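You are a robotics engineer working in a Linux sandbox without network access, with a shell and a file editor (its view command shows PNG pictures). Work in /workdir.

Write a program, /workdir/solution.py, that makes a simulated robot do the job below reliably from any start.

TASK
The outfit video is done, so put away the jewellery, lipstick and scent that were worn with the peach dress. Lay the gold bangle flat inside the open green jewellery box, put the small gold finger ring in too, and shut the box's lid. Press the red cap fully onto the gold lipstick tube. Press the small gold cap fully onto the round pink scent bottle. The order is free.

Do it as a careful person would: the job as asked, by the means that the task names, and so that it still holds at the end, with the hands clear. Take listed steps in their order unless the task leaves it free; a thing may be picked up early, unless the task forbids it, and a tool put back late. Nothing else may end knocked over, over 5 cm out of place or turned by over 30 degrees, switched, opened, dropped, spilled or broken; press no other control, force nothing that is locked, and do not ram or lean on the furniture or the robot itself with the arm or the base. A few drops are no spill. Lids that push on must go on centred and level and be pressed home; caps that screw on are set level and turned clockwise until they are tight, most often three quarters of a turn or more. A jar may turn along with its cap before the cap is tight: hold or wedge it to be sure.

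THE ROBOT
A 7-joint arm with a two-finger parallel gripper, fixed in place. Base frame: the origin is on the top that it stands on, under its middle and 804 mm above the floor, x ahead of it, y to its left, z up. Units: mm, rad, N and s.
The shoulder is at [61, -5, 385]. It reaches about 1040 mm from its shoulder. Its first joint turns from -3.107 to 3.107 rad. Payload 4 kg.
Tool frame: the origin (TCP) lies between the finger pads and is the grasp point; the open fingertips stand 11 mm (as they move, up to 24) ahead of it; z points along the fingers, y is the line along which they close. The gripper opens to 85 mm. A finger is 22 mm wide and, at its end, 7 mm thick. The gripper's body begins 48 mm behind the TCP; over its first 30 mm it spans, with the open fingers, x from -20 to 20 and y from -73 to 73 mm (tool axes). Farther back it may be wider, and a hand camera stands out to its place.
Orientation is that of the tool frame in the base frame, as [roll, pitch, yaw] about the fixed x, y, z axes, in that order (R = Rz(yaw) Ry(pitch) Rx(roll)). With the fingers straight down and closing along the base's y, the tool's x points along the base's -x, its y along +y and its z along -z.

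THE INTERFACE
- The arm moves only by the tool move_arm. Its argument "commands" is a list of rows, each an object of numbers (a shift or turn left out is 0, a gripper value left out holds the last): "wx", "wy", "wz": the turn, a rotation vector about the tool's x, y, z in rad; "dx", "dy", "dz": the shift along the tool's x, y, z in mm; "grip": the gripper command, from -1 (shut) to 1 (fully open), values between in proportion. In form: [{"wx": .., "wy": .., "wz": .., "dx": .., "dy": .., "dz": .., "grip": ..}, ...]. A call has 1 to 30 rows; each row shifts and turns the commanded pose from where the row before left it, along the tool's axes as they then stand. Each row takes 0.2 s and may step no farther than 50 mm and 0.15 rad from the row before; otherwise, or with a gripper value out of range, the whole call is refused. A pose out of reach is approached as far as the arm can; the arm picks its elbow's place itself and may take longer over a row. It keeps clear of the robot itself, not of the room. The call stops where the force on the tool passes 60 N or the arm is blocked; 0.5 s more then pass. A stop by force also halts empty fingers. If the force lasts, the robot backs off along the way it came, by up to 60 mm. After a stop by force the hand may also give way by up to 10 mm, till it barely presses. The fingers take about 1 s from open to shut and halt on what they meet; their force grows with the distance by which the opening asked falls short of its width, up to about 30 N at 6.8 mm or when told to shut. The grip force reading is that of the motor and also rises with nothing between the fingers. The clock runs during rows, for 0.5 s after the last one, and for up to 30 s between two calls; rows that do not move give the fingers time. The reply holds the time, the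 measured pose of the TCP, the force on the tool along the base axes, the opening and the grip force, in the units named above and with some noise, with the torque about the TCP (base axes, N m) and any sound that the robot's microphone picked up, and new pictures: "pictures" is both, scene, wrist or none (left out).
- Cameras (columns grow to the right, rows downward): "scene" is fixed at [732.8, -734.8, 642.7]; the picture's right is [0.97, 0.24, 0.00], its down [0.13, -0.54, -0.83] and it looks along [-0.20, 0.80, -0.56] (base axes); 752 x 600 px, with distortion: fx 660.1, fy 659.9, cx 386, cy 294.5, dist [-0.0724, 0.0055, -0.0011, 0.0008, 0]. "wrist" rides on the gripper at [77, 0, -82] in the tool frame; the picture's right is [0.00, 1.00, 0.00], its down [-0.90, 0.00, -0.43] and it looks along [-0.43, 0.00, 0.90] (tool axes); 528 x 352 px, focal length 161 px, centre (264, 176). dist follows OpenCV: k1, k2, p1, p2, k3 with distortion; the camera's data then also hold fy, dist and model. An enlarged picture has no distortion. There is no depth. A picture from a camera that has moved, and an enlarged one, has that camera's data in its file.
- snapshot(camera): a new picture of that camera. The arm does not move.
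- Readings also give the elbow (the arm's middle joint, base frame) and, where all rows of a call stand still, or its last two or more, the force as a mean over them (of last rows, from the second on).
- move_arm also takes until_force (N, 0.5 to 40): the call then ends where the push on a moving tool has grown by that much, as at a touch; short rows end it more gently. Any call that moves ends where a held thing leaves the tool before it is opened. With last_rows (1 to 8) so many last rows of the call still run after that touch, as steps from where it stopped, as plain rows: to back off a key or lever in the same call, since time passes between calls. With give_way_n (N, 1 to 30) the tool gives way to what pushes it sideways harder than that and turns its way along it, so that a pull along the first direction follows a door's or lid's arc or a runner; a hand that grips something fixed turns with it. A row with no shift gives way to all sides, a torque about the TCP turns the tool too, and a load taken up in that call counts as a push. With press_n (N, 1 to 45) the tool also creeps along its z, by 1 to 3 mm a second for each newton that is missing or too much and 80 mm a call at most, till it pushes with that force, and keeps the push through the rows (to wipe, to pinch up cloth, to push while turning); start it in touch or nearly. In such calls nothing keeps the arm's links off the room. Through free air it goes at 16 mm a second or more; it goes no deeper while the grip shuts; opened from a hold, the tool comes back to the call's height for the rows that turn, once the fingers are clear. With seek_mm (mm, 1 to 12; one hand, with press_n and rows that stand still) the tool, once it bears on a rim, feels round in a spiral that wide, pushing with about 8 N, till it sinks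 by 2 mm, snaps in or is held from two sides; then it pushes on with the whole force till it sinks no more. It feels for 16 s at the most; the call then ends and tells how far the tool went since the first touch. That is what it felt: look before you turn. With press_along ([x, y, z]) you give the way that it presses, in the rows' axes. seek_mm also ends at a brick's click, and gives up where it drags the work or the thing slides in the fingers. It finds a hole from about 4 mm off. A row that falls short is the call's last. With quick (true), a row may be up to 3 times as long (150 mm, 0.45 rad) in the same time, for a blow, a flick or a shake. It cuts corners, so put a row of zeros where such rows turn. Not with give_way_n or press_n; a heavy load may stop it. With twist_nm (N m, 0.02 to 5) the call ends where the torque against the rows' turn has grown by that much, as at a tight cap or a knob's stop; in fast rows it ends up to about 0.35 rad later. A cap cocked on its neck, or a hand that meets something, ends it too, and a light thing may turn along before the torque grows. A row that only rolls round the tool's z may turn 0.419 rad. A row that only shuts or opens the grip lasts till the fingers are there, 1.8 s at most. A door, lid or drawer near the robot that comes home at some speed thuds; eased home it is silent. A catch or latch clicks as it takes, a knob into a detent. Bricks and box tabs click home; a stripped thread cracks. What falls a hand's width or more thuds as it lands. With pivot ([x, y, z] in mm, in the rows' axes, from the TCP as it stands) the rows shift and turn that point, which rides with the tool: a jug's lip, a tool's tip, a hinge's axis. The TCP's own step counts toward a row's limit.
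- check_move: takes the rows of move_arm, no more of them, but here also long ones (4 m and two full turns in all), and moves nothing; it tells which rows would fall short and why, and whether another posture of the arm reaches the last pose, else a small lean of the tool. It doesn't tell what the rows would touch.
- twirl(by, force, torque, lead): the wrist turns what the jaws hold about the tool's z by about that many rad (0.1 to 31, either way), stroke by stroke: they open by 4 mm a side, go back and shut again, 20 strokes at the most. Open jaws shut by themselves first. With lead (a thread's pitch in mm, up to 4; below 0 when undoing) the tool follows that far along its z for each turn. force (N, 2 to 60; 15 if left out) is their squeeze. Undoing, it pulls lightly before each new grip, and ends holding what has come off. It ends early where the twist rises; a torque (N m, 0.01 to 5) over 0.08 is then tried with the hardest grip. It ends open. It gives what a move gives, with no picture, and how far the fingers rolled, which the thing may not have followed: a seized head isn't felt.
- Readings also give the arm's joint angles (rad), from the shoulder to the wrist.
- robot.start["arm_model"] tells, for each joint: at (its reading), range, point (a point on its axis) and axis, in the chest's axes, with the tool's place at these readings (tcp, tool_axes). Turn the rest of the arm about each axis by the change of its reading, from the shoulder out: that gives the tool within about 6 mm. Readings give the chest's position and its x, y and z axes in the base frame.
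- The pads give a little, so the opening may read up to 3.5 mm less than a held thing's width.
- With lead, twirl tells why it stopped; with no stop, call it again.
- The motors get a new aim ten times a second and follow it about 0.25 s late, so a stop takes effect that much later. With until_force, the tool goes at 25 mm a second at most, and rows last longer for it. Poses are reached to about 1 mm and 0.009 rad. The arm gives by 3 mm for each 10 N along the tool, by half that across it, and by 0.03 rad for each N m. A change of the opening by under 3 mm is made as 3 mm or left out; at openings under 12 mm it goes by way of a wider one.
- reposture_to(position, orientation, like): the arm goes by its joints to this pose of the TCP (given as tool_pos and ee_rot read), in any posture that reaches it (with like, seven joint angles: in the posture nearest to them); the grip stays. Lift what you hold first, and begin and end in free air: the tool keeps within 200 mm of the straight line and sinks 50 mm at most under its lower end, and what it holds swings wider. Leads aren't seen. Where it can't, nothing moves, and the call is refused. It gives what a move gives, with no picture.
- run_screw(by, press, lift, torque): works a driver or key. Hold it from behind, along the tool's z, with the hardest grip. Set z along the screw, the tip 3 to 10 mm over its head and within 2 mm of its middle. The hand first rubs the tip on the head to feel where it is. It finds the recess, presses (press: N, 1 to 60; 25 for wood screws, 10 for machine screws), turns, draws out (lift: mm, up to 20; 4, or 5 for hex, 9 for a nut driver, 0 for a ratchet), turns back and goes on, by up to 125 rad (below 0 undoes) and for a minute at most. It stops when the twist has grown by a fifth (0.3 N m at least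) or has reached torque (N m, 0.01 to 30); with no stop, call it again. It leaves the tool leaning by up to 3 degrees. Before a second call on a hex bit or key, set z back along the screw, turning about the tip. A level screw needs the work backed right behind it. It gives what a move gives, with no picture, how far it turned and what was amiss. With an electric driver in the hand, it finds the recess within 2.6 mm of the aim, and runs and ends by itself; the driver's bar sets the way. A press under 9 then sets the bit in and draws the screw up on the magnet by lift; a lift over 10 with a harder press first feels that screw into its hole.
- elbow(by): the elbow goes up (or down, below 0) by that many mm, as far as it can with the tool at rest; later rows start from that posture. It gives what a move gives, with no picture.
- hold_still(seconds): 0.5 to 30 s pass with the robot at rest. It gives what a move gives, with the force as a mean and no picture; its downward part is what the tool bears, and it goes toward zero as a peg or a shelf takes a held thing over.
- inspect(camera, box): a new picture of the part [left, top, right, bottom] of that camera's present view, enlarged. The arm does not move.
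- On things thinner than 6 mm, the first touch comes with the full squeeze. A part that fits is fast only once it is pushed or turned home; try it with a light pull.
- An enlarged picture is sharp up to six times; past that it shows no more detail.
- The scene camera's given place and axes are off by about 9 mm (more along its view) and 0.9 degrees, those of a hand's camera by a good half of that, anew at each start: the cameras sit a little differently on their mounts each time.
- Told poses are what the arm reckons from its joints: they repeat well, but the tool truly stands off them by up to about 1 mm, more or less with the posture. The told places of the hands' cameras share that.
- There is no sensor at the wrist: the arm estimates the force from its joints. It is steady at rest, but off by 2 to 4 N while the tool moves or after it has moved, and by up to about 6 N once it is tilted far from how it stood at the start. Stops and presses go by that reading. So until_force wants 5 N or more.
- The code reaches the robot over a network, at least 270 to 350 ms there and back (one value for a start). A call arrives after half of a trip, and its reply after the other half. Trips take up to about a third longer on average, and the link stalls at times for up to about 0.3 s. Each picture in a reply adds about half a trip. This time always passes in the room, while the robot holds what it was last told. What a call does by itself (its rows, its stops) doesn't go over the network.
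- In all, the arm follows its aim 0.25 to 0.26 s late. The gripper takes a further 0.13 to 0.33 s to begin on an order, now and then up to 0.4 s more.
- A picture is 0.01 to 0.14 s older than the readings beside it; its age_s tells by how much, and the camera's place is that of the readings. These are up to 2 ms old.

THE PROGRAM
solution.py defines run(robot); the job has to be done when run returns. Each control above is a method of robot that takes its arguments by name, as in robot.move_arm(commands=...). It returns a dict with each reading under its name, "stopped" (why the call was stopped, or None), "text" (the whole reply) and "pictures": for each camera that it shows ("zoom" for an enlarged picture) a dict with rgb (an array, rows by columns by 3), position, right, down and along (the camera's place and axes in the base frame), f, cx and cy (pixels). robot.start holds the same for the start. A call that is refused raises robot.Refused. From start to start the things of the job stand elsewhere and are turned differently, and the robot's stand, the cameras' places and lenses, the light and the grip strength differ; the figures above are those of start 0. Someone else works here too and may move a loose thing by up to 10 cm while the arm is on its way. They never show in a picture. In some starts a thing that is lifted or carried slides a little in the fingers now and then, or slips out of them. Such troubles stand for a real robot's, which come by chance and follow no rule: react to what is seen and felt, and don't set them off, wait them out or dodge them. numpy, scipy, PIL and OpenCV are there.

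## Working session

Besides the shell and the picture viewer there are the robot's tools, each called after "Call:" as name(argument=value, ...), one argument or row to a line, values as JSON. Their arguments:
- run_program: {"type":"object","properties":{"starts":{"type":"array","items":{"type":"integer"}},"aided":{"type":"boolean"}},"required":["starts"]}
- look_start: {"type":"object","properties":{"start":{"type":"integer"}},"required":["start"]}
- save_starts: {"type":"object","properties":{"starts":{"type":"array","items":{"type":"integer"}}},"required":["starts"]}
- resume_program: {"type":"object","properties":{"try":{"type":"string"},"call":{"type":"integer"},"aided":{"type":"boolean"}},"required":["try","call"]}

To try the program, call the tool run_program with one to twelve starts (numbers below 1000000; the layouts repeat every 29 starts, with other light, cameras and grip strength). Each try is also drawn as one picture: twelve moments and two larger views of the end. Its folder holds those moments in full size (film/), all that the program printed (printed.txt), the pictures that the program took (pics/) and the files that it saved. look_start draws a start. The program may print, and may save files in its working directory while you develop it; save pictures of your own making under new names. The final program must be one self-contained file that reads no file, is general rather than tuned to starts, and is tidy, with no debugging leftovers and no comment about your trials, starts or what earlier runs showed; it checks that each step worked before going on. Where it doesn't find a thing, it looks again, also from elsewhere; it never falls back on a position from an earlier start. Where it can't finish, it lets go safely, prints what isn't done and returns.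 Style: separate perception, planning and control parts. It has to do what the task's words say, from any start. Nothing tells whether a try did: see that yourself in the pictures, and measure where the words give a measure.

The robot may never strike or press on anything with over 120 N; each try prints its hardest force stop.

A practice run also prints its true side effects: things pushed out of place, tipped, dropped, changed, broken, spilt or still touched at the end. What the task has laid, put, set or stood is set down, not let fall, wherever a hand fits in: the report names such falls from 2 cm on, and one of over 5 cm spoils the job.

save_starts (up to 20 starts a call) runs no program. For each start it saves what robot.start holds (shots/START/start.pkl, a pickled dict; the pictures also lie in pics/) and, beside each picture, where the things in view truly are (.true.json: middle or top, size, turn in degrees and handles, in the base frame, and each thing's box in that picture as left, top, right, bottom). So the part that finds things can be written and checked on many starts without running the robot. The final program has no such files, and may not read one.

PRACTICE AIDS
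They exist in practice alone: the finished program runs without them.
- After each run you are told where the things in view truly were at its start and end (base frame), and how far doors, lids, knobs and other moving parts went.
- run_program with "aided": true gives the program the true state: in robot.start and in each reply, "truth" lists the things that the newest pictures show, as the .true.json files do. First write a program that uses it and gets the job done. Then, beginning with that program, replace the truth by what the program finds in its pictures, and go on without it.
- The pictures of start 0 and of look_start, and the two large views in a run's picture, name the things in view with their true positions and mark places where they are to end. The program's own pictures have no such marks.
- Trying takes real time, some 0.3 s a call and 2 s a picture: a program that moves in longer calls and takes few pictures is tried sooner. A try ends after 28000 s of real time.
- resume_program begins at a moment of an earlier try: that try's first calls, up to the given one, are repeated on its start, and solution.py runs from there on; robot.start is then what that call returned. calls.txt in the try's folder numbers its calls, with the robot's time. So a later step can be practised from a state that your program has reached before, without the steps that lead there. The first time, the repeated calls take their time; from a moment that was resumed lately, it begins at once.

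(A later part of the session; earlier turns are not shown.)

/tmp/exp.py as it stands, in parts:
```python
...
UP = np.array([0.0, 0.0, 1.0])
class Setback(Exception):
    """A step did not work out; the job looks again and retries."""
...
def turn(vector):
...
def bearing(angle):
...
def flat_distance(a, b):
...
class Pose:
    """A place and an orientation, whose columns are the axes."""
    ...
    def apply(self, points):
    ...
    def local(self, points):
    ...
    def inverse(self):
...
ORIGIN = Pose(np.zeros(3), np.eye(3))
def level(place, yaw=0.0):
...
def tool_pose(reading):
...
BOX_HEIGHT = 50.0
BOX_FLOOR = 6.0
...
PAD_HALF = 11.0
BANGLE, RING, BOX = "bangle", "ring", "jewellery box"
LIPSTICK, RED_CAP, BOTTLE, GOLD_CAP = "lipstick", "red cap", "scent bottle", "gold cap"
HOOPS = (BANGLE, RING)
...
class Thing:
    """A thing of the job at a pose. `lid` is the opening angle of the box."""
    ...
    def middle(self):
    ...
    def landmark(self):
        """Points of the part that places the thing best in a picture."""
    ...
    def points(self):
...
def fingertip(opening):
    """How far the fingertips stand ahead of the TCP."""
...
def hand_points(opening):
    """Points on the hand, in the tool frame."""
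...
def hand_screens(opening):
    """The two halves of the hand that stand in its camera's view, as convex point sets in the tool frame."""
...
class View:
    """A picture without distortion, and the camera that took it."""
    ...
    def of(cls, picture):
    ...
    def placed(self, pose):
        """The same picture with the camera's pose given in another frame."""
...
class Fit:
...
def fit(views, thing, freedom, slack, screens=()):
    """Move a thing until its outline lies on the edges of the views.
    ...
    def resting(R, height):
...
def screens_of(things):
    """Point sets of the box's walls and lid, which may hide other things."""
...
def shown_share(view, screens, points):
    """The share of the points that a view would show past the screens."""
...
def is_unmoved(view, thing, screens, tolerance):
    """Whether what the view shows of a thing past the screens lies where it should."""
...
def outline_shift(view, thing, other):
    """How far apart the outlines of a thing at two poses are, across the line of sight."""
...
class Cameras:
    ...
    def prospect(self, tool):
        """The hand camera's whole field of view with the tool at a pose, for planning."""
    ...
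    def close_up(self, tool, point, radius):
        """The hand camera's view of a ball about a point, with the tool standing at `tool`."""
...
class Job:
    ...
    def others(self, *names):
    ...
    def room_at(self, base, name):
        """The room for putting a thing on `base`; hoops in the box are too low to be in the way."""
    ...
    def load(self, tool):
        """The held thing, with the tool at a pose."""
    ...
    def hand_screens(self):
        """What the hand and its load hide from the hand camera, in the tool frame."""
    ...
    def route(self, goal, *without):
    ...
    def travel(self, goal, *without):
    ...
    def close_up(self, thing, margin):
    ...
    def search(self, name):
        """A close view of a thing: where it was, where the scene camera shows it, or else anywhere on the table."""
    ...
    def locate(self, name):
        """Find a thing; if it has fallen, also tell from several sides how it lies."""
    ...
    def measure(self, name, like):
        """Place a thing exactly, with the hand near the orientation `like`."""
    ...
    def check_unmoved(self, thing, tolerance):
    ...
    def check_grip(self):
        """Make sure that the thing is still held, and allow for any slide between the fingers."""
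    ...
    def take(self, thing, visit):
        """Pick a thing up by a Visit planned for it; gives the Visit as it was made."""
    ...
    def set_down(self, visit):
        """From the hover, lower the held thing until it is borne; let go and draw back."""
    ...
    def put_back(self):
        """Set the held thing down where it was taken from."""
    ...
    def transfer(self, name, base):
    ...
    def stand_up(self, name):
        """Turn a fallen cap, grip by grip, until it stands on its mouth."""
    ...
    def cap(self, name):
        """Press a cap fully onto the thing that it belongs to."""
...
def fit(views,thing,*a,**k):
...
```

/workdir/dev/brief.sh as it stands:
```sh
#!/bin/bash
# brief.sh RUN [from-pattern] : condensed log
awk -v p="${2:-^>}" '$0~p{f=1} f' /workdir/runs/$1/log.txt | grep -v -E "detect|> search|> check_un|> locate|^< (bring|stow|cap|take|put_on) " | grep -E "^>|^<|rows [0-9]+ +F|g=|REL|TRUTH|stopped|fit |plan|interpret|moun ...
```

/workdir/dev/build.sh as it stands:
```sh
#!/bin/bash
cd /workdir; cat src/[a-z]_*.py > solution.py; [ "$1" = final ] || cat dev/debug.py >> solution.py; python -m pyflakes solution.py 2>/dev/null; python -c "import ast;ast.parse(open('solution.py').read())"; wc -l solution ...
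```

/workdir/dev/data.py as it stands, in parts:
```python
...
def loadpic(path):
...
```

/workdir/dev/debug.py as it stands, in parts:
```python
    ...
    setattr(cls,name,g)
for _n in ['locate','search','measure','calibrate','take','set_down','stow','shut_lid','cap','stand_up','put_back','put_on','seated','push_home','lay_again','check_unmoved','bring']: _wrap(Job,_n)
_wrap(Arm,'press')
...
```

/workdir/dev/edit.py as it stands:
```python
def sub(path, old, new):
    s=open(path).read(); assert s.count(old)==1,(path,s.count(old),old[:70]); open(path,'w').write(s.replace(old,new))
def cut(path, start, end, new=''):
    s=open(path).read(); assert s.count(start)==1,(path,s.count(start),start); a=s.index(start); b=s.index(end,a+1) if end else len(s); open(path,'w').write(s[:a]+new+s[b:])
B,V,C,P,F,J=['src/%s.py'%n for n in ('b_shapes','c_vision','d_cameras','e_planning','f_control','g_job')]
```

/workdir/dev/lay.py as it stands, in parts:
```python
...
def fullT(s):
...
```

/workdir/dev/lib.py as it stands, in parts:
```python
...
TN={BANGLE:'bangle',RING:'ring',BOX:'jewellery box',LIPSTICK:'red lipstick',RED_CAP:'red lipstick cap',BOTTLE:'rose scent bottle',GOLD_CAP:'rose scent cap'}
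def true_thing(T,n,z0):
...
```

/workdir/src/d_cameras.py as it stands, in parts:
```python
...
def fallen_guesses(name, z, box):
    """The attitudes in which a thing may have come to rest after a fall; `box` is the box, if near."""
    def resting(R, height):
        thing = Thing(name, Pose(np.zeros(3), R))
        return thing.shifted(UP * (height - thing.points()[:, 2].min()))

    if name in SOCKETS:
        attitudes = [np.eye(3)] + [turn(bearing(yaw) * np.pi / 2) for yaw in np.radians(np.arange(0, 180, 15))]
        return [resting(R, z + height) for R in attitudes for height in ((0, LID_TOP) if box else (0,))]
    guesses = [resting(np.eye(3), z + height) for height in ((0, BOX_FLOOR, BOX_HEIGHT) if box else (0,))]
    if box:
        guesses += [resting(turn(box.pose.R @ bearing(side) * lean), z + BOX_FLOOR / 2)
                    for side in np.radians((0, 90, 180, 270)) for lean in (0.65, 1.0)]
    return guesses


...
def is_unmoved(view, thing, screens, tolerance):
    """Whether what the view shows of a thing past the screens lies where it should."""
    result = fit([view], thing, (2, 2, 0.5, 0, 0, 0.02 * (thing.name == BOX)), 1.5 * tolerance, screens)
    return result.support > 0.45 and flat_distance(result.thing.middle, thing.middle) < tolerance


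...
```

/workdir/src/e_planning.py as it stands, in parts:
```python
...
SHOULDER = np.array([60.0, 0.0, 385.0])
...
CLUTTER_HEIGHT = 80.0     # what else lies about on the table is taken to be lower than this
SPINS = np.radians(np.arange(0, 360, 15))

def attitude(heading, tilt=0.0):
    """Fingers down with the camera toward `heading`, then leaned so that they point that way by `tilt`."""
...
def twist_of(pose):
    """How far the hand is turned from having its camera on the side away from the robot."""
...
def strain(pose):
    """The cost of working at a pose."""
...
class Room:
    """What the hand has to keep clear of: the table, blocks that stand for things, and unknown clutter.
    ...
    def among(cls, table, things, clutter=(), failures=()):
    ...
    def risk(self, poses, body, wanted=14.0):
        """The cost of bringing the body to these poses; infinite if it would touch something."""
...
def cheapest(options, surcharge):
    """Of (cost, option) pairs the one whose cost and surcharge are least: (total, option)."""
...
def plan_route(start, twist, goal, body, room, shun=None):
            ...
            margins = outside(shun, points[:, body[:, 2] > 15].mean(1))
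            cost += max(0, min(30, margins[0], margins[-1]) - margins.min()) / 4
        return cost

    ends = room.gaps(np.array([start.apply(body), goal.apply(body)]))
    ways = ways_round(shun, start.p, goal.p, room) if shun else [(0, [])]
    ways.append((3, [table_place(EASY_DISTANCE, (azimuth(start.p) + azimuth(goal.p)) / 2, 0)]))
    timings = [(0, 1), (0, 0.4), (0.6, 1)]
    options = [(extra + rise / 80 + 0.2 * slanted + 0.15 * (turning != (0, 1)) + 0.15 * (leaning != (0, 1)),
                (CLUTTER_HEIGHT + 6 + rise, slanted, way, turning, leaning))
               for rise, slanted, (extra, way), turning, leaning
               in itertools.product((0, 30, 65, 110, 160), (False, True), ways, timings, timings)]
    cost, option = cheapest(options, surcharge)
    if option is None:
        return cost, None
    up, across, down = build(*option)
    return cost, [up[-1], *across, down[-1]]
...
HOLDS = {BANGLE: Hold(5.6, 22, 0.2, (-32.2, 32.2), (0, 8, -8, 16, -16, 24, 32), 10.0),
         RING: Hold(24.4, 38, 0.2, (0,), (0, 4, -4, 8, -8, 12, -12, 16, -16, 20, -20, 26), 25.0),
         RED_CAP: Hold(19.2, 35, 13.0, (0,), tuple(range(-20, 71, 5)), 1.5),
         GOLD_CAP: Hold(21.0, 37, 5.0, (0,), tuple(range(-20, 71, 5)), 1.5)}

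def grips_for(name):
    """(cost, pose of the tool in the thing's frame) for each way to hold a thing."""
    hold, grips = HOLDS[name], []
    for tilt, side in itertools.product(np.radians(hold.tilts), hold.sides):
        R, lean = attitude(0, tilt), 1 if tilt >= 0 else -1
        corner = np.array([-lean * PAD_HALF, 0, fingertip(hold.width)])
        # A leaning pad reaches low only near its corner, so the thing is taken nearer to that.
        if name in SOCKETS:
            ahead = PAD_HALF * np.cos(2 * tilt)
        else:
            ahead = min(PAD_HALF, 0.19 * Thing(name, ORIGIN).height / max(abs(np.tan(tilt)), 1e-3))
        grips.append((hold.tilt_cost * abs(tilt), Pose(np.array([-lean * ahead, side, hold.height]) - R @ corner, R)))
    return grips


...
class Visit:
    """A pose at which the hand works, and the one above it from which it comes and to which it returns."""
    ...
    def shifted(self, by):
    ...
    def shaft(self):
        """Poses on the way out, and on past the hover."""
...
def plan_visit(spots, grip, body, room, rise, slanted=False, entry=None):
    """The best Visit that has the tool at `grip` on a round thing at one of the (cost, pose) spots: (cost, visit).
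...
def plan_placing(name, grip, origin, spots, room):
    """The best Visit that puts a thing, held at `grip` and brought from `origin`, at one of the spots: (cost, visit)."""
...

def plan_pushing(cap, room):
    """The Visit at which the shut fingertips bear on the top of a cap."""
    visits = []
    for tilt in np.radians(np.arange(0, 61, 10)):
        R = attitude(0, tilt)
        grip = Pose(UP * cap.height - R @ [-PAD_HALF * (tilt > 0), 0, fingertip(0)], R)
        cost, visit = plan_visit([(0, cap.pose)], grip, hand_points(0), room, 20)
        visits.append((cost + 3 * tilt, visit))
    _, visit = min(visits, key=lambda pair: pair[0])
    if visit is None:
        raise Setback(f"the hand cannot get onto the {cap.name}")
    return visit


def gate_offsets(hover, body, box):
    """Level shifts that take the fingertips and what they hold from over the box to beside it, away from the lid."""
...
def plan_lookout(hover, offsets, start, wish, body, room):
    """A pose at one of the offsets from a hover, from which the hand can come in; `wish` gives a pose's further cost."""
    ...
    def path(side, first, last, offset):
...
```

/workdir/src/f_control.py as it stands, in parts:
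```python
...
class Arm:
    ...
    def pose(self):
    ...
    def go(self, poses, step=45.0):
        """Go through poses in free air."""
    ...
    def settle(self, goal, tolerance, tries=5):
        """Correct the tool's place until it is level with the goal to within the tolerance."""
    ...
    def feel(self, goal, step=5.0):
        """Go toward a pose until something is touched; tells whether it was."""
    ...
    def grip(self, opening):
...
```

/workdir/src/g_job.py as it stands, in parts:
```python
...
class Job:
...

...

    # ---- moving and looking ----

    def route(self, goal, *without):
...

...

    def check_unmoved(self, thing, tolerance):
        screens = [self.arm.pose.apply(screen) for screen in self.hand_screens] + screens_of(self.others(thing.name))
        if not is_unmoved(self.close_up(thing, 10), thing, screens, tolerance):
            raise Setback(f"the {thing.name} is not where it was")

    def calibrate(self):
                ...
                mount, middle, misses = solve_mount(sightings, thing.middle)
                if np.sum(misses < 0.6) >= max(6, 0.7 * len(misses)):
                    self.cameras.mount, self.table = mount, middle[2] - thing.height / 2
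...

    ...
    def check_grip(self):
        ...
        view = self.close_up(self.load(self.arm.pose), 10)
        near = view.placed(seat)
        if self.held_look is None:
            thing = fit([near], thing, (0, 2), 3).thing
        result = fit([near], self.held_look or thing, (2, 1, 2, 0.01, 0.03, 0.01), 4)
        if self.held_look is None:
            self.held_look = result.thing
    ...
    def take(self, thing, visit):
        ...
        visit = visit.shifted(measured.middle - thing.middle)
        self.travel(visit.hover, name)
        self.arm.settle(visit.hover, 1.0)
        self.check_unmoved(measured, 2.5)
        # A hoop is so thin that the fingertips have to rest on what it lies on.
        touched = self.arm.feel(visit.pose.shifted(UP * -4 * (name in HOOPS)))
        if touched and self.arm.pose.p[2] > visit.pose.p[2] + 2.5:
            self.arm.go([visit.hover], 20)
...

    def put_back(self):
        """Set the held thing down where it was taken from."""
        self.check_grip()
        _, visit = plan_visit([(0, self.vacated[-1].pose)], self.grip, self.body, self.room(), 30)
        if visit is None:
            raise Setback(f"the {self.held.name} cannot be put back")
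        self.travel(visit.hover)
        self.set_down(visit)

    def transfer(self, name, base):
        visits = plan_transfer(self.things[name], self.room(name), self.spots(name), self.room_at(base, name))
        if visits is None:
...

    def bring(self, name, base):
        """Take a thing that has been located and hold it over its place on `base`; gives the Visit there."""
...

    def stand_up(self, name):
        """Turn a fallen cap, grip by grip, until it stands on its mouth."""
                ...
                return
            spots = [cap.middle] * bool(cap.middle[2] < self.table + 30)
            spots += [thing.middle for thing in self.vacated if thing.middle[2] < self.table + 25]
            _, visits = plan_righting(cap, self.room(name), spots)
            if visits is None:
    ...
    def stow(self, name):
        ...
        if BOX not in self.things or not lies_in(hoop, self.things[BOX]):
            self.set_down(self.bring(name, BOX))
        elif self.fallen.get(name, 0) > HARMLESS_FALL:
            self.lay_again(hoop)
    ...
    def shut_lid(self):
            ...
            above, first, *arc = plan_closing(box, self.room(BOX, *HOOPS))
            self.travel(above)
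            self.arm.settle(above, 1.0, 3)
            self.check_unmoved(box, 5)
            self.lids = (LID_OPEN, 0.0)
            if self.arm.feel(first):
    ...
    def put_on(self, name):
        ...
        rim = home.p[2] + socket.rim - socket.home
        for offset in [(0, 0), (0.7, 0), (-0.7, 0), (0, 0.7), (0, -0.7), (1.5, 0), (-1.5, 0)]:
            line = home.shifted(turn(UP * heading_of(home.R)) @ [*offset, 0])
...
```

```bash
cd /workdir && awk '/> put_on/{f=1} f' runs/019_start10/log.txt | sed -e 's/q \[[^]]*\]//; s/; the commanded.*//; s/  */ /g; s/rot \[0. 0. 0.\]//' | grep -v -E "detect|> search|> locate|> check_un" | cut -c1-150 | sed -n 70,215p | grep -E "fit|REL|press|SETB|TRUTH|interp|snap|^ #2[2-5][0-9] t" | head -80
```

```text
 #202 interpret (array([409.6 , 236.49, 15.61]), 'axis', array([0., 0., 1.]), 'ERR [-0.4 0.49 -0.39] tilt 0')
 #205 fit lipstick 1 sup 0.97 [306.27 118.34 -4.47] moved [-0.04 -0.19 -0.57]  ERR [-0.73 -0.66 -1.67] tilt 0
 #209 fit lipstick 2 sup 0.92 [306.74 118.67 -3.82] moved [ 0.06 -0.09 0.65]  ERR [-0.26 -0.33 -1.02] tilt 0
 #214 fit red cap 2 sup 0.99 [409.92 236.67 -3.51] moved [0.32 0.17 0.48]  ERR [-0.08 0.67 0.09] tilt 0
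 #216 fit red cap 1 sup 1.00 [410.06 236.9 -3.12] moved [0.14 0.23 0.39]  ERR [0.06 0.9 0.48] tilt 0
 #220 fit red cap 1 sup 0.60 [ 5.53 1.21 39.09] moved [0. 0.67 0. ]  INHAND
 #220 fit red cap 1 sup 0.72 [ 6.25 0.54 38.46] moved [ 0.64 -0.1 -0.6 ] rot [ 1.6 0.24 -0.42] INHAND
 #221 REL red cap [-0.34 0.39 20.05] believed [ 0.55 1.2 20.13] tilt 0 
 #221 t 406.6 rows 3 [412.4, 240.9, 89.3] [-3.14, 0.258, 1.049] f [-1.0, 0.1, -0.1] w 19.4 
 #222 t 411.5 rows 20 [343.4, 147.9, 103.3] [3.136, 0.257, -0.792] f [-0.1, 0.1, 0.1] w 19.4 
 #223 fit lipstick 1 sup 0.99 [306.46 118.85 -3.88] moved [-0.28 0.18 -0.06]  ERR [-0.54 -0.15 -1.08] tilt 0
 #224 fit red cap 1 sup 0.71 [ 6.16 -0.44 38.74] moved [-0.45 -1.36 0.37] rot [-1.04 1.11 0.31] INHAND
 #225 t 414.1 rows 4 [310.9, 116.8, 102.7] [3.138, 0.255, -0.791] f [0.1, 1.1, 0.6] w 19.4 
 #226 fit red cap 1 sup 0.67 [ 5.6 -0.05 39.48] moved [-0.96 0.19 0.86] rot [-0.52 1.21 0.19] INHAND
 #227 t 415.6 rows 1 [310.9, 115.0, 84.6] [3.138, 0.257, -0.792] f [-0.3, 0.3, 1.8] w 19.4 
 #228 t 416.6 rows 1 [312.1, 116.3, 85.0] [3.14, 0.255, -0.791] f [-0.5, 0.3, 0.7] w 19.4 
 #229 t 417.6 rows 1 [311.8, 115.3, 84.8] [3.14, 0.256, -0.791] f [-0.6, 0.5, 0.4] w 19.4 
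> press #229 cpu 21
 #230 t 418.7 rows 1 [311.8, 115.4, 83.6] [3.138, 0.256, -0.791] f [-0.6, 0.2, 0.3] w 19.4 
 #231 t 419.7 rows 1 [312.4, 115.4, 82.2] [3.14, 0.255, -0.791] f [-0.3, 0.0, -0.2] w 19.4 
 #232 t 420.7 rows 1 [310.9, 115.8, 80.7] [3.14, 0.256, -0.791] f [0.1, -0.1, 0.0] w 19.4 
 #233 t 421.7 rows 1 [311.7, 116.2, 80.4] [3.131, 0.253, -0.791] f [-1.0, -1.2, 3.1] w 19.4 
 #234 t 422.7 rows 1 [311.5, 115.5, 79.9] [-3.14, 0.257, -0.787] f [-0.7, -0.4, 7.4] w 19.4 
 #235 t 423.7 rows 1 [311.9, 115.9, 79.8] [3.134, 0.255, -0.796] f [-1.7, -0.9, 10.8] w 19.4 
< press rim
 #236 t 424.7 rows 1 [311.6, 115.2, 83.9] [3.136, 0.249, -0.796] f [-0.4, -0.9, 0.1] w 19.4 
 #237 t 425.7 rows 1 [313.1, 114.9, 84.9] [-3.14, 0.257, -0.787] f [-1.4, -0.5, -0.1] w 19.4 
 #238 t 426.8 rows 1 [312.0, 115.3, 84.8] [3.131, 0.256, -0.789] f [-0.5, -1.0, 0.0] w 19.4 
> press #238 cpu 21
 #239 t 427.8 rows 1 [312.2, 114.9, 83.4] [-3.14, 0.256, -0.796] f [-0.2, -1.0, 0.7] w 19.4 
 #240 t 428.8 rows 1 [312.5, 115.0, 81.6] [3.138, 0.249, -0.787] f [-0.2, -0.7, 0.8] w 19.4 
 #241 t 429.8 rows 1 [312.7, 114.8, 80.3] [3.136, 0.264, -0.798] f [-0.4, -0.3, 2.0] w 19.4 
 #242 t 430.8 rows 1 [312.0, 115.4, 80.1] [3.138, 0.253, -0.789] f [0.0, 0.1, 7.2] w 19.4 
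< press rim
 #243 t 431.9 rows 1 [311.6, 115.5, 86.3] [3.138, 0.25, -0.787] f [-0.4, 0.3, 0.2] w 19.4 
 #244 t 432.8 rows 1 [311.8, 116.7, 84.0] [3.136, 0.25, -0.789] f [-0.3, -0.2, 0.5] w 19.4 
 #245 t 433.9 rows 1 [310.9, 115.3, 85.1] [-3.14, 0.257, -0.787] f [-0.5, -0.1, 0.8] w 19.4 
 #246 t 434.9 rows 1 [310.8, 116.4, 85.0] [3.136, 0.262, -0.798] f [-0.9, -0.7, 0.6] w 19.4 
 #247 t 435.9 rows 1 [311.6, 115.7, 85.0] [3.138, 0.249, -0.789] f [-1.3, -0.2, 0.1] w 19.4 
 #248 t 436.9 rows 1 [311.6, 116.7, 84.6] [3.138, 0.249, -0.789] f [-1.2, -0.1, 0.1] w 19.4 
> press #248 cpu 21
 #249 t 438.0 rows 1 [310.5, 116.0, 83.1] [3.136, 0.262, -0.789] f [-0.6, -0.8, 0.8] w 19.4 
 #250 t 439.0 rows 1 [311.6, 115.7, 81.4] [-3.14, 0.257, -0.795] f [-0.5, -0.5, 0.6] w 19.4 
 #251 t 440.0 rows 1 [311.8, 116.5, 80.1] [3.132, 0.256, -0.789] f [-0.6, -0.2, 2.8] w 19.4 
 #252 t 441.1 rows 1 [310.7, 115.9, 80.2] [3.138, 0.251, -0.797] f [-0.2, 0.5, 6.4] w 19.4 
 #253 t 442.1 rows 1 [311.9, 115.6, 79.9] [3.136, 0.255, -0.789] f [-1.8, 0.2, 9.2] w 19.4 
< press rim
 #254 t 443.1 rows 1 [310.6, 115.5, 84.4] [3.136, 0.251, -0.789] f [-1.2, 0.4, -0.6] w 19.4 
 #255 t 444.1 rows 1 [313.2, 116.4, 85.2] [-3.14, 0.258, -0.787] f [-1.6, -0.8, -0.5] w 19.4 
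 #256 t 445.4 rows 1 [312.9, 116.1, 85.2] [3.135, 0.258, -0.796] f [-0.9, -0.6, 0.6] w 19.4 
 #257 t 446.5 rows 1 [310.9, 116.0, 84.3] [3.141, 0.255, -0.786] f [-0.1, -0.4, 0.5] w 19.4 
 #258 t 447.5 rows 1 [312.3, 116.3, 84.9] [3.14, 0.257, -0.789] f [-0.2, -0.6, 0.0] w 19.4 
> press #258 cpu 21
 #259 t 448.5 rows 1 [312.6, 115.5, 83.7] [3.135, 0.25, -0.798] f [0.0, -0.3, 0.6] w 19.4 
< press rim
> press #269 cpu 21
< press rim
> press #280 cpu 21
< press rim
> press #288 cpu 21
< press rim
< put_on SETBACK the red cap catches on the rim
< cap SETBACK the red cap catches on the rim
 #296 fit red cap 1 sup 0.64 [ 5.76 -0.13 39.21] moved [-0.62 0.12 0.53] rot [-0.5 0.65 0.18] INHAND
 #306 interpret (array([409.23, 235.5 , 15.67]), 'axis', array([0., 0., 1.]), 'ERR [-0.77 -0.5 -0.33] tilt 0')
 #310 interpret (array([409.41, 236.08, 15.95]), 'axis', array([0., 0., 1.]), 'ERR [-0.59 0.08 -0.05] tilt 0')
 #313 fit lipstick 1 sup 0.97 [307.6 118.07 -4.27] moved [-0.27 -0.13 -0.37]  ERR [-0.4 0.07 -1.47] tilt 0
 #317 fit lipstick 2 sup 0.90 [308.09 118.34 -3.38] moved [ 0.2 -0.23 0.89]  ERR [ 0.09 0.34 -0.58] tilt 0
```

```bash
cd /workdir && for f in runs/01[679]_*/log.txt; do echo "== $f"; grep -E "INHAND|< press" $f | grep -v bangle | sed -e 's/  */ /g; s/\[ /[/g' | awk '/press/{printf "<%s> ",$3; next} {n=$3; i=4; if($4=="cap") i=5; gsub(/\[/,"",$(i+3)); printf "%s(%s)y=%s ", n, $(i+2), $(i+4)} END{print ""}'; done; python dev/tile.py /tmp/t.png 3 440 runs/019_start10/o220_red*.jpg runs/019_start10/o224_red*.jpg runs/019_start10/o226_red*.jpg $(ls runs/019_start10/o3[23]*_red*.jpg | tail -3)
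```

```text
== runs/016_start14/log.txt
ring(0.75)y=-0.52 ring(0.82)y=-0.59 ring(0.61)y=-0.57 red(0.68)y=-0.28 red(0.77)y=-0.31 red(0.82)y=-0.4 <home> gold(0.88)y=-0.43 gold(0.89)y=-0.44 gold(0.90)y=-0.43 <home> 
== runs/016_start20/log.txt
ring(0.80)y=-0.31 ring(0.82)y=-0.3 red(0.47)y=0.59 red(0.67)y=-0.46 
== runs/016_start5/log.txt
ring(0.95)y=-0.16 ring(0.99)y=-0.16 ring(0.54)y=-0.23 ring(0.82)y=-0.21 ring(0.34)y=0.08 ring(0.85)y=-0.18 red(0.91)y=-0.45 red(0.94)y=-0.43 red(0.62)y=-0.34 <rim> <rim> <rim> <rim> <home> gold(0.89)y=-0.2 gold(0.78)y=-0.23 gold(0.92)y=-0.21 <home> 
== runs/017_start15/log.txt
red(0.65)y=-0.07 red(0.83)y=-0.15 red(0.91)y=-0.23 red(0.92)y=-0.23 <home> gold(0.63)y=-0.71 gold(0.82)y=-0.71 gold(0.73)y=-0.37 gold(0.72)y=-0.32 <home> 
== runs/017_start20/log.txt
ring(0.87)y=-0.45 ring(0.93)y=-0.45 ring(0.95)y=-0.43 red(0.59)y=-0.33 red(0.79)y=-0.56 red(0.95)y=-0.58 red(0.83)y=-0.61 <rim> <rim> <home> gold(0.95)y=-0.47 gold(0.95)y=-0.52 gold(1.00)y=-0.52 gold(0.88)y=-0.52 <home> 
== runs/017_start5/log.txt
ring(0.92)y=-0.18 ring(0.99)y=-0.12 ring(0.86)y=-0.13 ring(0.98)y=-0.14 ring(0.98)y=-0.19 red(0.63)y=-0.28 red(0.67)y=-0.25 red(0.75)y=-0.27 red(0.57)y=-0.2 <rim> <home> gold(0.90)y=-0.18 gold(0.79)y=-0.1 gold(1.00)y=-0.19 gold(0.91)y=-0.19 <home> 
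== runs/019_start10/log.txt
ring(0.74)y=-0.1 ring(0.97)y=-0.06 ring(0.98)y=-0.03 red(0.59)y=1.18 red(0.75)y=0.29 red(0.67)y=-0.17 red(0.69)y=0.07 red(0.60)y=1.21 red(0.72)y=0.54 red(0.71)y=-0.44 red(0.67)y=-0.05 <rim> <rim> <rim> <rim> <rim> <rim> <rim> red(0.64)y=-0.13 red(0.62)y=1.17 red(0.76)y=0.22 red(0.75)y=-0.19 red(0.74)y=-0.01 <rim> <rim> <home> gold(1.00)y=-0. gold(1.00)y=-0.01 gold(1.00)y=0.01 gold(1.00)y=0.03 <home> 
== runs/019_start11/log.txt
ring(0.57)y=-0.25 ring(0.80)y=-0.2 ring(0.86)y=-0.2 red(0.70)y=0.08 red(0.81)y=-0.11 red(0.96)y=-0.19 red(0.92)y=-0.19 <home> gold(0.92)y=-0.18 gold(1.00)y=-0.25 gold(1.00)y=-0.27 gold(1.00)y=-0.27 <home> 
== runs/019_start13/log.txt
ring(0.74)y=0.77 ring(0.81)y=0.79 ring(0.79)y=0.72 red(0.73)y=0.62 red(0.73)y=0.77 red(0.74)y=1.01 red(0.73)y=0.85 red(0.83)y=0.73 red(0.73)y=0.73 <rim> <rim> <home> gold(1.00)y=0.74 gold(1.00)y=0.73 gold(1.00)y=0.75 gold(1.00)y=0.75 <home> 
== runs/019_start15/log.txt
ring(0.68)y=-0.56 ring(0.87)y=-0.36 red(0.64)y=-0.2 red(0.82)y=-0.12 red(0.93)y=-0.2 red(0.93)y=-0.15 <home> gold(0.69)y=-0.44 gold(0.87)y=-0.51 gold(0.79)y=-0.13 gold(0.71)y=-0.16 <home> 
== runs/019_start6/log.txt
ring(0.83)y=-1.09 ring(0.84)y=-1.11 ring(0.88)y=-1.04 red(0.55)y=-1.12 red(0.67)y=-0.92 red(0.79)y=-1.23 red(0.87)y=-1.18 <home> gold(0.65)y=-1.1 gold(1.00)y=-1.07 gold(1.00)y=-1.08 gold(1.00)y=-1.09 <home> 
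== runs/019_start8/log.txt
ring(0.88)y=1.36 ring(0.97)y=1.37 ring(0.97)y=1.38 ring(0.65)y=1.42 ring(0.94)y=1.42 ring(0.76)y=1.38 ring(0.96)y=1.35 ring(0.98)y=1.36 ring(0.99)y=1.37 ring(0.98)y=1.36 ring(0.99)y=1.36 ring(0.99)y=1.37 ring(0.99)y=1.37 ring(0.99)y=1.36 ring(0.97)y=1.37 ring(0.98)y=1.37 ring(0.99)y=1.37 ring(0.99)y=1.37 ring(0.98)y=1.36 ring(0.98)y=1.37 ring(0.98)y=1.36 ring(0.99)y=1.37 ring(0.98)y=1.37 ring(0.98)y=1.38 ring(0.97)y=1.37 ring(0.98)y=1.37 ring(0.99)y=1.37 ring(0.99)y=1.37 ring(0.99)y=1.36 ring(0.98)y=1.38 ring(0.99)y=1.37 ring(0.99)y=1.37 ring(0.97)y=1.37 ring(0.97)y=1.37 ring(0.98)y=1.37 ring(0.98)y=1.37 ring(0.97)y=1.37 ring(0.99)y=1.37 ring(0.99)y=1.37 ring(0.97)y=1.37 ring(0.98)y=1.37 ring(0.99)y=1.37 ring(0.98)y=1.37 ring(0.99)y=1.37 
```

View /tmp/t.png

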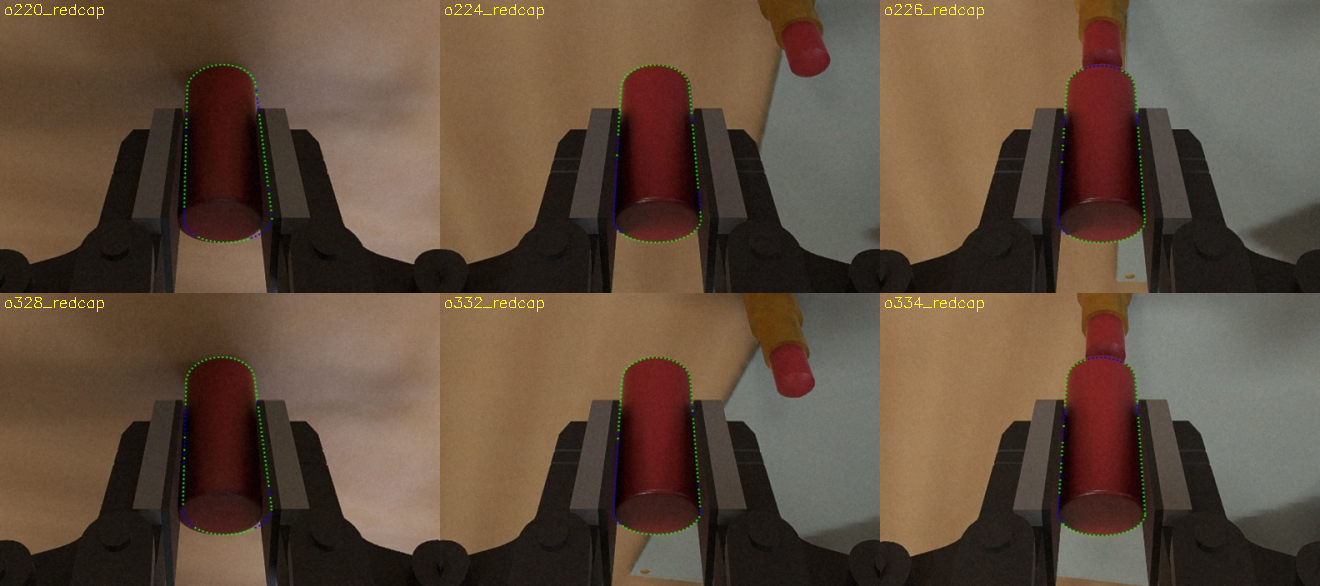

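```bash
cd /workdir && ls runs/019_start10/pics | sed -n '1,3p;60,64p'; grep -n "zoom\|inspect" runs/019_start10/calls.txt | sed -n '60,63p' | cut -c1-200; cat dev/data.py | head -40
```

```text
000_scene.json
000_scene.png
000_wrist.json
060_zoom.png
063_zoom.json
063_zoom.png
066_zoom.json
066_zoom.png
123:123 225.6 s inspect
125:125 231.8 s inspect
126:126 232.9 s inspect
129:129 239.5 s inspect
import pickle, json, numpy as np, cv2
def load(s): return pickle.load(open(f'/workdir/shots/{s}/start.pkl','rb'))
def truth(s):
    out={}
    for c in ['scene','wrist']:
        for t in json.load(open(f'/workdir/shots/{s}/pics/000_{c}.true.json'))['things']:
            if 'centre' in t: out.setdefault(t['name'],t)
    return out
def loadpic(path):
    d=json.load(open(path[:-4]+'.json'))
    d={k:(np.array(v) if isinstance(v,list) else v) for k,v in d.items()}
    d['rgb']=cv2.imread(path)[:,:,::-1].copy()
    return d
import glob
def dataset(s):
    d=pickle.load(open(glob.glob(f'/workdir/runs/008_start{s}/data.pkl')[0],'rb'))
    for x in d['D']: x['pic']['rgb']=cv2.imdecode(x['pic']['rgb'],1)
    return d
SS=[0,1,2,4,7,8,9,12,15,20,22,27]
```

```bash
cd /workdir/dev && export OMP_NUM_THREADS=1 && cat > inhand2.py <<'EOF'
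from lib import *
import re,os
np.set_printoptions(precision=2,suppress=True,linewidth=200)
for d in sorted(glob.glob('../runs/01[679]_*')):
    s=int(d.split('start')[1]); L=open(d+'/log.txt').read().splitlines(); st=load(s)
    m=[l for l in L if l.startswith('mount')][-1]; v=[np.array(x.split(),float) for x in re.findall(r'\[([^\]]*)\]',m)]
    seat=tool_pose(st).inverse()@View.of(st['pictures']['wrist']).pose@Pose(v[0],turn(np.radians(v[1])))
    gold=[l for l in L if 'INHAND' in l and ('gold' in l or 'ring' in l)]
    gy=np.median([float(re.findall(r'\[([^\]]*)\]',l)[0].split()[1]) for l in gold]); print(d[8:],'gold y',gy)
    tilt=0; seen=set(); first=None
    for l in L:
        if l.startswith('> take'): first=None
        r=re.search(r'#\d+ t .*\] \[(.*?)\] f',l)
        if r and 'g=-1' in l: R=Rotation.from_euler('xyz',eval(r.group(1))).as_matrix()
        if 'INHAND' in l and 'red cap' in l:
            n=int(re.search(r'#(\d+)',l).group(1))
            if n in seen: continue
            seen.add(n); view=View.of(loadpic(d+'/pics/%03d_zoom.png'%n)).placed(seat)
            scr=hand_screens(19)
            if first is None:
                a=[np.array(x.split(),float) for x in re.findall(r'\[([^\]]*)\]',l)]; p=a[0]-a[1]
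                if p[0]<-10: first=False; continue
                t=Thing(RED_CAP,Pose(p,R.T)); r0=fit([view],t,(0,2),3,scr); t=r0.thing
                r=fit([view],t,(2,1,2,0.01,0.03,0.01),4,scr); first=r.thing
                print('   first y %.2f sup %.2f | full sup %.2f'%(t.middle[1],r0.support,r.support),r.thing.middle-t.middle,np.degrees(Rotation.from_matrix(r.thing.pose.R@t.pose.R.T).as_rotvec()))
            elif first:
                r=fit([view],first,(2,1,2,0.01,0.03,0.01),4,scr)
                print('      later sup %.2f y %.2f shift %.2f'%(r.support,r.thing.middle[1],outline_shift(view,r.thing,first)),r.thing.middle-first.middle,np.degrees(Rotation.from_matrix(r.thing.pose.R@first.pose.R.T).as_rotvec()))
EOF
python inhand2.py
```

```text
016_start14 gold y -0.48Traceback (most recent call last):
  File "/workdir/dev/inhand2.py", line 18, in <module>
    seen.add(n); view=View.of(loadpic(d+'/pics/%03d_zoom.png'%n)).placed(seat)
                              ~~~~~~~^^^^^^^^^^^^^^^^^^^^^^^^^^^
  File "/workdir/dev/data.py", line 10, in loadpic
    d=json.load(open(path[:-4]+'.json'))
                ~~~~^^^^^^^^^^^^^^^^^^^
FileNotFoundError: [Errno 2] No such file or directory: '../runs/016_start14/pics/180_zoom.json'
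```

```bash
cd /workdir/dev && export OMP_NUM_THREADS=1 && ls ../runs/016_start14/pics | wc -l; ls ../runs/016_start14/pics | tail -4; ls ../runs/019_start10/pics | tail -2;  ls ../runs/019_start10/pics | wc -l; ls ../runs/019_start11/pics | tail -2; ls ../runs/019_start11/pics | wc -l; grep -c inspect ../runs/019_start11/calls.txt; ls ../runs/019_start10/pics | tr '\n' ' ' | sed 's/_zoom.json//g; s/[0-9]*_zoom.png//g'
```

```text
188
264_zoom.json
264_zoom.png
266_zoom.json
266_zoom.png
486_zoom.json
486_zoom.png
280
291_zoom.json
291_zoom.png
202
99
000_scene.json 000_scene.png 000_wrist.json 000_wrist.png 004  005  006  007  011  012  015  016  019  020  022  023  026  027  029  030  033  034  037  039  042  044  047  050  052  055  057  060  063  066  068  069  072  073  076  078  082  084  086  090  091  094  096  105  108  110  111  114  115  117  120  125  127  129  132  133  138  139  147  150  152  153  157  159  161  173  175  180  181  183  184  187  189  192  194  196  200  201  205  206  208  210  214  216  218  221  222  232  233  235  237  239  240  243  245  248  250  252  255  257  260  261  263  336  346  347  349  351  353  354  356  359  362  364  366  369  370  373  374  376  421  423  426  427  429  430  433  435  438  440  444  448  449  452  453  455  484  486  
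```

```bash
cd /workdir/dev && export OMP_NUM_THREADS=1 && cat >> data.py <<'EOF'
def picof(d,n):
    calls=[int(l.split()[0]) for l in open(d+'/calls.txt') if ' inspect' in l]
    return loadpic(sorted(glob.glob(d+'/pics/*_zoom.png'),key=lambda p:int(p.split('/')[-1].split('_')[0]))[calls.index(n)])
EOF
sed -i "s#loadpic(d+'/pics/%03d_zoom.png'%n)#picof(d,n)#" inhand2.py; python inhand2.py
```

```text
016_start14 gold y -0.48
   first y -0.41 sup 1.00 | full sup 1.00 [ 0.55  0.04 -0.86] [-0.01  0.01  0.  ]
      later sup 0.79 y -0.40 shift 0.04 [-0.05 -0.03  0.03] [-0.    0.04 -0.03]
016_start20 gold y -0.305
   first y -0.38 sup 0.85 | full sup 0.86 [-0.08  0.01 -0.23] [ 0.03 -0.14 -0.02]
016_start5 gold y -0.2
   first y -0.39 sup 0.96 | full sup 0.97 [ 0.19  0.02 -0.14] [0.05 0.2  0.  ]
      later sup 0.82 y -0.31 shift 0.09 [-0.08  0.06  0.09] [0.04 0.11 0.01]
017_start15 gold y -0.54
017_start20 gold y -0.47
   first y -0.51 sup 1.00 | full sup 1.00 [ 0.36  0.01 -0.57] [-0.02  0.1  -0.01]
      later sup 1.00 y -0.48 shift 0.05 [ 0.02  0.03 -0.08] [-0.04 -0.03 -0.  ]
      later sup 0.86 y -0.46 shift 0.08 [-0.06  0.05 -0.  ] [-0.02  0.15 -0.01]
017_start5 gold y -0.18
   first y -0.40 sup 0.96 | full sup 0.96 [0.07 0.03 0.1 ] [ 0.05  0.08 -0.03]
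      later sup 0.99 y -0.36 shift 0.02 [-0.13  0.01  0.14] [-0.03  0.24 -0.01]
      later sup 0.82 y -0.29 shift 0.59 [-0.24  0.08 -0.47] [ 0.01  0.23 -0.01]
019_start10 gold y -0.01
   first y -0.04 sup 1.00 | full sup 1.00 [ 0.47 -0.01 -0.42] [ 0.02  0.04 -0.01]
   first y 0.03 sup 1.00 | full sup 1.00 [ 0.55 -0.03 -0.52] [-0.01  0.15  0.01]
      later sup 0.95 y -0.01 shift 0.03 [ 0.02 -0.01 -0.04] [-0.02 -0.15  0.01]
      later sup 0.78 y -0.05 shift 0.10 [-0.27 -0.04  0.22] [0.01 0.17 0.  ]
      later sup 0.79 y -0.10 shift 0.14 [-0.24 -0.1   0.18] [0.02 0.12 0.  ]
   first y 0.09 sup 1.00 | full sup 1.00 [ 0.63 -0.05 -0.28] [-0.03  0.24  0.02]
      later sup 1.00 y -0.03 shift 0.09 [ 0.   -0.07 -0.04] [-0.01 -0.06  0.02]
      later sup 0.78 y -0.02 shift 0.10 [-0.21 -0.06  0.18] [0.   0.08 0.01]
019_start11 gold y -0.25
   first y -0.14 sup 1.00 | full sup 1.00 [ 0.85 -0.04 -0.55] [-0.01 -0.06  0.01]
      later sup 1.00 y -0.12 shift 0.40 [-0.33  0.06  0.77] [-0.04 -0.32  0.02]
      later sup 0.90 y -0.12 shift 0.39 [-0.38  0.05  0.8 ] [-0.03 -0.27  0.02]
019_start13 gold y 0.75
   first y 0.87 sup 1.00 | full sup 1.00 [ 0.26 -0.01 -0.31] [-0.05  0.12  0.  ]
   first y 0.74 sup 1.00 | full sup 1.00 [ 0.48 -0.01 -0.4 ] [0.   0.32 0.01]
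      later sup 1.00 y 0.68 shift 0.13 [-0.01 -0.05 -0.13] [ 0.03  0.06 -0.  ]
      later sup 0.72 y 0.65 shift 0.18 [-0.09 -0.08 -0.09] [0.01 0.12 0.  ]
019_start15 gold y -0.4
019_start6 gold y -1.09
   first y -1.16 sup 0.89 | full sup 0.89 [ 0.2   0.01 -0.02] [ 0.03  0.14 -0.  ]
      later sup 0.95 y -1.14 shift 0.03 [-0.11  0.01  0.11] [-0.03  0.19  0.02]
      later sup 0.79 y -1.14 shift 0.03 [-0.14  0.01  0.14] [-0.01  0.17  0.02]
019_start8 gold y 1.37
```

```bash
cd /workdir && cp -r src dev/src_019 && python - <<'EOF'
import sys; sys.path.insert(0,'dev')
from edit import *
# in-hand fit with the hand masked
sub(J,'''        near = view.placed(seat)
        if self.held_look is None:
            thing = fit([near], thing, (0, 2), 3).thing
        result = fit([near], self.held_look or thing, (2, 1, 2, 0.01, 0.03, 0.01), 4)
''','''        near, fingers = view.placed(seat), hand_screens(round(self.arm.opening))
        if self.held_look is None:
            thing = fit([near], thing, (0, 2), 3, fingers).thing
        result = fit([near], self.held_look or thing, (2, 1, 2, 0.01, 0.03, 0.01), 4, fingers)
''')
sub(J,"if np.sum(misses < 0.6) >= max(6, 0.7 * len(misses)):","if np.sum(misses < 1.1) >= max(6, 0.7 * len(misses)):")
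sub(C,"return result.support > 0.45 and flat_distance(result.thing.middle, thing.middle) < tolerance",
"return result.support > (0.3 if thing.name == BOX else 0.45) and flat_distance(result.thing.middle, thing.middle) < tolerance")
sub(C,'''    guesses = [resting(np.eye(3), z + height) for height in ((0, BOX_FLOOR, BOX_HEIGHT) if box else (0,))]
''','''    guesses = [resting(np.eye(3), z + height) for height in (0, BOX_FLOOR, 16, 27, 38, BOX_HEIGHT)]
''')
sub(J,'''    def check_unmoved(self, thing, tolerance):
        screens = [self.arm.pose.apply(screen) for screen in self.hand_screens] + screens_of(self.others(thing.name))
        if not is_unmoved(self.close_up(thing, 10), thing, screens, tolerance):
            raise Setback(f"the {thing.name} is not where it was")
''','''    def sees_in_place(self, thing, tolerance):
        screens = [self.arm.pose.apply(screen) for screen in self.hand_screens] + screens_of(self.others(thing.name))
        return is_unmoved(self.close_up(thing, 10), thing, screens, tolerance)

    def hover_over(self, thing, hover, *without):
        """Go to a pose over a thing, and make sure that the thing is still there."""
        self.travel(hover, *without)
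        self.arm.settle(hover, 1.0)
        if not self.sees_in_place(thing, 5 if thing.name == BOX else 2.5):
            raise Setback(f"the {thing.name} is not where it was")
''')
sub(J,'''        self.travel(visit.hover, name)
        self.arm.settle(visit.hover, 1.0)
        self.check_unmoved(measured, 2.5)
''','''        self.hover_over(measured, visit.hover, name)
''')
sub(J,'''UP * -4 * (name in HOOPS)))
        if touched and self.arm.pose.p[2] > visit.pose.p[2] + 2.5:''','''UP * -6 * (name in HOOPS)))
        if touched and self.arm.pose.p[2] > visit.pose.p[2] + 3:''')
sub(J,'''        self.travel(visit.hover)
        self.arm.settle(visit.hover, 1.0)
        self.check_unmoved(cap, 3)
''','''        self.hover_over(cap, visit.hover)
''')
sub(J,'''            self.travel(above)
            self.arm.settle(above, 1.0, 3)
            self.check_unmoved(box, 5)
''','''            self.hover_over(box, above)
''')
cut(J,'    def put_back(self):','    def transfer(self','''    def put_back(self):
        """Set the held thing down on the table, if possible where it was taken from."""
        self.check_grip()
        spots = [(0.3 * age, level([*place[:2], self.table + 1])) for age, place in enumerate(self.free_places()[::-1])]
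        _, visit = plan_visit(spots, self.grip, self.body, self.room(), 30)
        if visit is None:
            raise Setback(f"the {self.held.name} cannot be put back")
        self.travel(visit.hover)
        self.set_down(visit)

''')
sub(J,'''    # ---- moving and looking ----
''','''    def free_places(self):
        """The places on the table from which things have been taken, the latest last."""
        return [thing.middle for thing in self.vacated if thing.points()[:, 2].min() < self.table + 4]

    # ---- moving and looking ----
''')
sub(J,'''            spots = [cap.middle] * bool(cap.middle[2] < self.table + 30)
            spots += [thing.middle for thing in self.vacated if thing.middle[2] < self.table + 25]
''','''            spots = [cap.middle] * bool(cap.middle[2] < self.table + 30) + self.free_places()
''')
cut(J,'    def bring(self, name, base):','    def stand_up(self','''    def approach(self, base):
        """Carry the held thing to beside its place on `base`, from where that can be seen; gives the Visit there."""
        name, target = self.held.name, self.things[base]
        room = self.room_at(base, name)
        _, visit = plan_placing(name, self.grip, self.arm.pose.p, self.spots(name), room)
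        if visit is None:
            raise Setback(f"the {name} cannot be put in its place with this grip")

        def wish(pose):
            shown = shown_share(self.cameras.prospect(ORIGIN), self.hand_screens, pose.local(target.landmark()))
            return 3 * max(0, 0.7 - shown) + self.route(pose)[0]

        offsets = gate_offsets(visit.hover, self.body, target) if base == BOX else [45 * bearing(a) for a in SPINS[::3]]
        self.travel(plan_lookout(visit.hover, offsets, self.arm.pose, wish, self.body, room))
        return visit

    def bring(self, name, base):
        """Take a thing that has been located and hold it over its place on `base`; gives the Visit there."""
        self.locate(base)
        self.measure(base, self.transfer(name, base)[1].pose.R)
        self.take(self.things[name], self.transfer(name, base)[0])
        visit = self.approach(base)
        if not self.sees_in_place(self.things[base], 5 if base == BOX else 2):
            self.locate(base)
            self.measure(base, visit.pose.R)
            visit = self.approach(base)
        self.check_grip()
        self.arm.go([visit.hover], 15)
        return visit

    def draw_out(self, ring):
        """If upright fingers cannot get round the ring, draw it over the table to where they can."""
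        visit, way = plan_drawing(ring, self.room(RING))
        if visit:
            self.arm.grip(DRAWING_OPENING)
            self.hover_over(ring, visit.hover, RING)
            self.arm.feel(visit.pose.shifted(UP * -6))
            self.arm.go([self.arm.pose.shifted(way - UP * 0.5)], 5)
            self.arm.go([self.arm.pose.shifted(visit.hover.p - visit.pose.p)], 10)
            self.things[RING] = ring.shifted(way)
            self.locate(RING)

''')
sub(J,'''            self.set_down(self.bring(name, BOX))
        elif''','''            if name == RING:
                self.draw_out(hoop)
            self.set_down(self.bring(name, BOX))
        elif''')
sub(J,"for offset in [(0, 0), (0.7, 0), (-0.7, 0), (0, 0.7), (0, -0.7), (1.5, 0), (-1.5, 0)]:","for offset in [(0, 0), (0.7, 0), (-0.7, 0), (0, 0.7), (0, -0.7), (1.5, 0), (-1.5, 0)]:")
# planning: drawing
sub(P,'''def plan_pushing(cap, room):''','''def plan_drawing(ring, room):
    """How leaning fingers draw a ring to where upright ones can take it: the Visit just beyond it, and the way.

    Both are None if that is not needed, or not possible.
    """
    upright = [grip for _, grip in grips_for(RING) if grip.R[2, 2] < -np.cos(0.1)]
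    body = hand_points(DRAWING_OPENING)

    @lru_cache(maxsize=None)
    def unease(spin, distance):
        spot = ring.pose.shifted(distance * bearing(spin))
        return min(plan_visit([(0, spot)], grip, hand_points(HOLDS[RING].opening), room, 19)[0] for grip in upright)

    def surcharge(option):
        visit, spin, distance = option
        way = distance * bearing(spin)
        cost = room.risk([*visit.shaft(), visit.pose.shifted(way / 2), visit.pose.shifted(way)], body)
        if cost == np.inf:
            return cost
        # The table's edge counts among the clutter.
        margin = room.clutter.query(np.linspace(ring.middle, ring.middle + way, 7)[2:, :2])[0].min() if room.clutter else np.inf
        return cost + max(0, 35 - margin) / 3 + unease(spin, distance)

    options = []
    for tilt, spin, distance in itertools.product(np.radians((16, -16, 24, -24, 32, 42)), SPINS, (20, 30, 45, 65, 90)):
        R = attitude(spin + np.pi * (tilt > 0), tilt)
        pose = Pose(ring.pose.p - (ring.radius + 4) * bearing(spin) - R @ low_corner(tilt, DRAWING_OPENING), R)
        cost = distance / 20 + abs(tilt) + strain(pose) + strain(pose.shifted(distance * bearing(spin)))
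        options.append((cost, (Visit(pose, pose.shifted(-25 * R[:, 2])), spin, distance)))
    _, best = cheapest(options, surcharge) if unease(0, 0) == np.inf else (0, None)
    return (best[0], best[2] * bearing(best[1])) if best else (None, None)


def plan_pushing(cap, room):''')
sub(P,'''def grips_for(name):''','''def low_corner(tilt, opening):
    """The point between the fingertips' lowest corners, in the frame of a tool that leans by `tilt`."""
    return np.array([-PAD_HALF if tilt >= 0 else PAD_HALF, 0, fingertip(opening)])


def grips_for(name):''')
sub(P,'''        R, lean = attitude(0, tilt), 1 if tilt >= 0 else -1
        corner = np.array([-lean * PAD_HALF, 0, fingertip(hold.width)])
''','''        R, corner = attitude(0, tilt), low_corner(tilt, hold.width)
''')
sub(P,"Pose(np.array([-lean * ahead, side, hold.height]) - R @ corner, R)","Pose(np.array([np.sign(corner[0]) * ahead, side, hold.height]) - R @ corner, R)")
sub(P,'''SPINS = np.radians''','''DRAWING_OPENING = 14      # a ring that is drawn along nestles in this gap between the fingertips
SPINS = np.radians''')
sub(P,"options = [(extra + rise / 80 +","options = [(extra + rise / (45 if shun else 80) +")
s=open('dev/debug.py').read().replace("'check_unmoved'","'sees_in_place','draw_out'"); open('dev/debug.py','w').write(s)
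EOF
sed -i 's/> check_un/> sees_in/' dev/brief.sh; dev/build.sh; cd dev; export OMP_NUM_THREADS=1; cat > draw1.py <<'EOF'
from lay import *
import time
np.set_printoptions(precision=1,suppress=True)
T,z0=fullT(15); th={n:true_thing(T,n,z0) for n in TN if TN[n] in T}
room=Room.among(z0,[t for n,t in th.items() if n not in HOOPS]); box=th[BOX]
for x,y in [(126,-6),(100,0),(75,20),(70,70),(140,0),(150,0),(0,95),(-70,0),(-250,0),(0,-300)]:
    r=Thing(RING,level(box.pose.apply([x,y,0]))); t0=time.time(); v,w=plan_drawing(r,room)
    print(x,y,'r%d'%flat_distance(r.middle,SHOULDER),v and (box.pose.local(r.middle+w),'tilt %.0f twist %.1f'%(np.degrees(np.arccos(-v.pose.R[2,2])),twist_of(v.pose))),'%.1fs'%(time.time()-t0))
EOF
python draw1.py
```

```text
1966 solution.py
126 -6 r560 (array([152.7, -19.6,   1.9]), 'tilt 42 twist 1.3') 0.4s
100 0 r571 None 0.2s
75 20 r597 None 0.2s
70 70 r647 None 0.2s
140 0 r564 None 0.1s
150 0 r562 None 0.1s
0 95 r691 None 0.2s
-70 0 r633 None 0.2s
-250 0 r736 None 0.0s
0 -300 r346 None 0.0s
```

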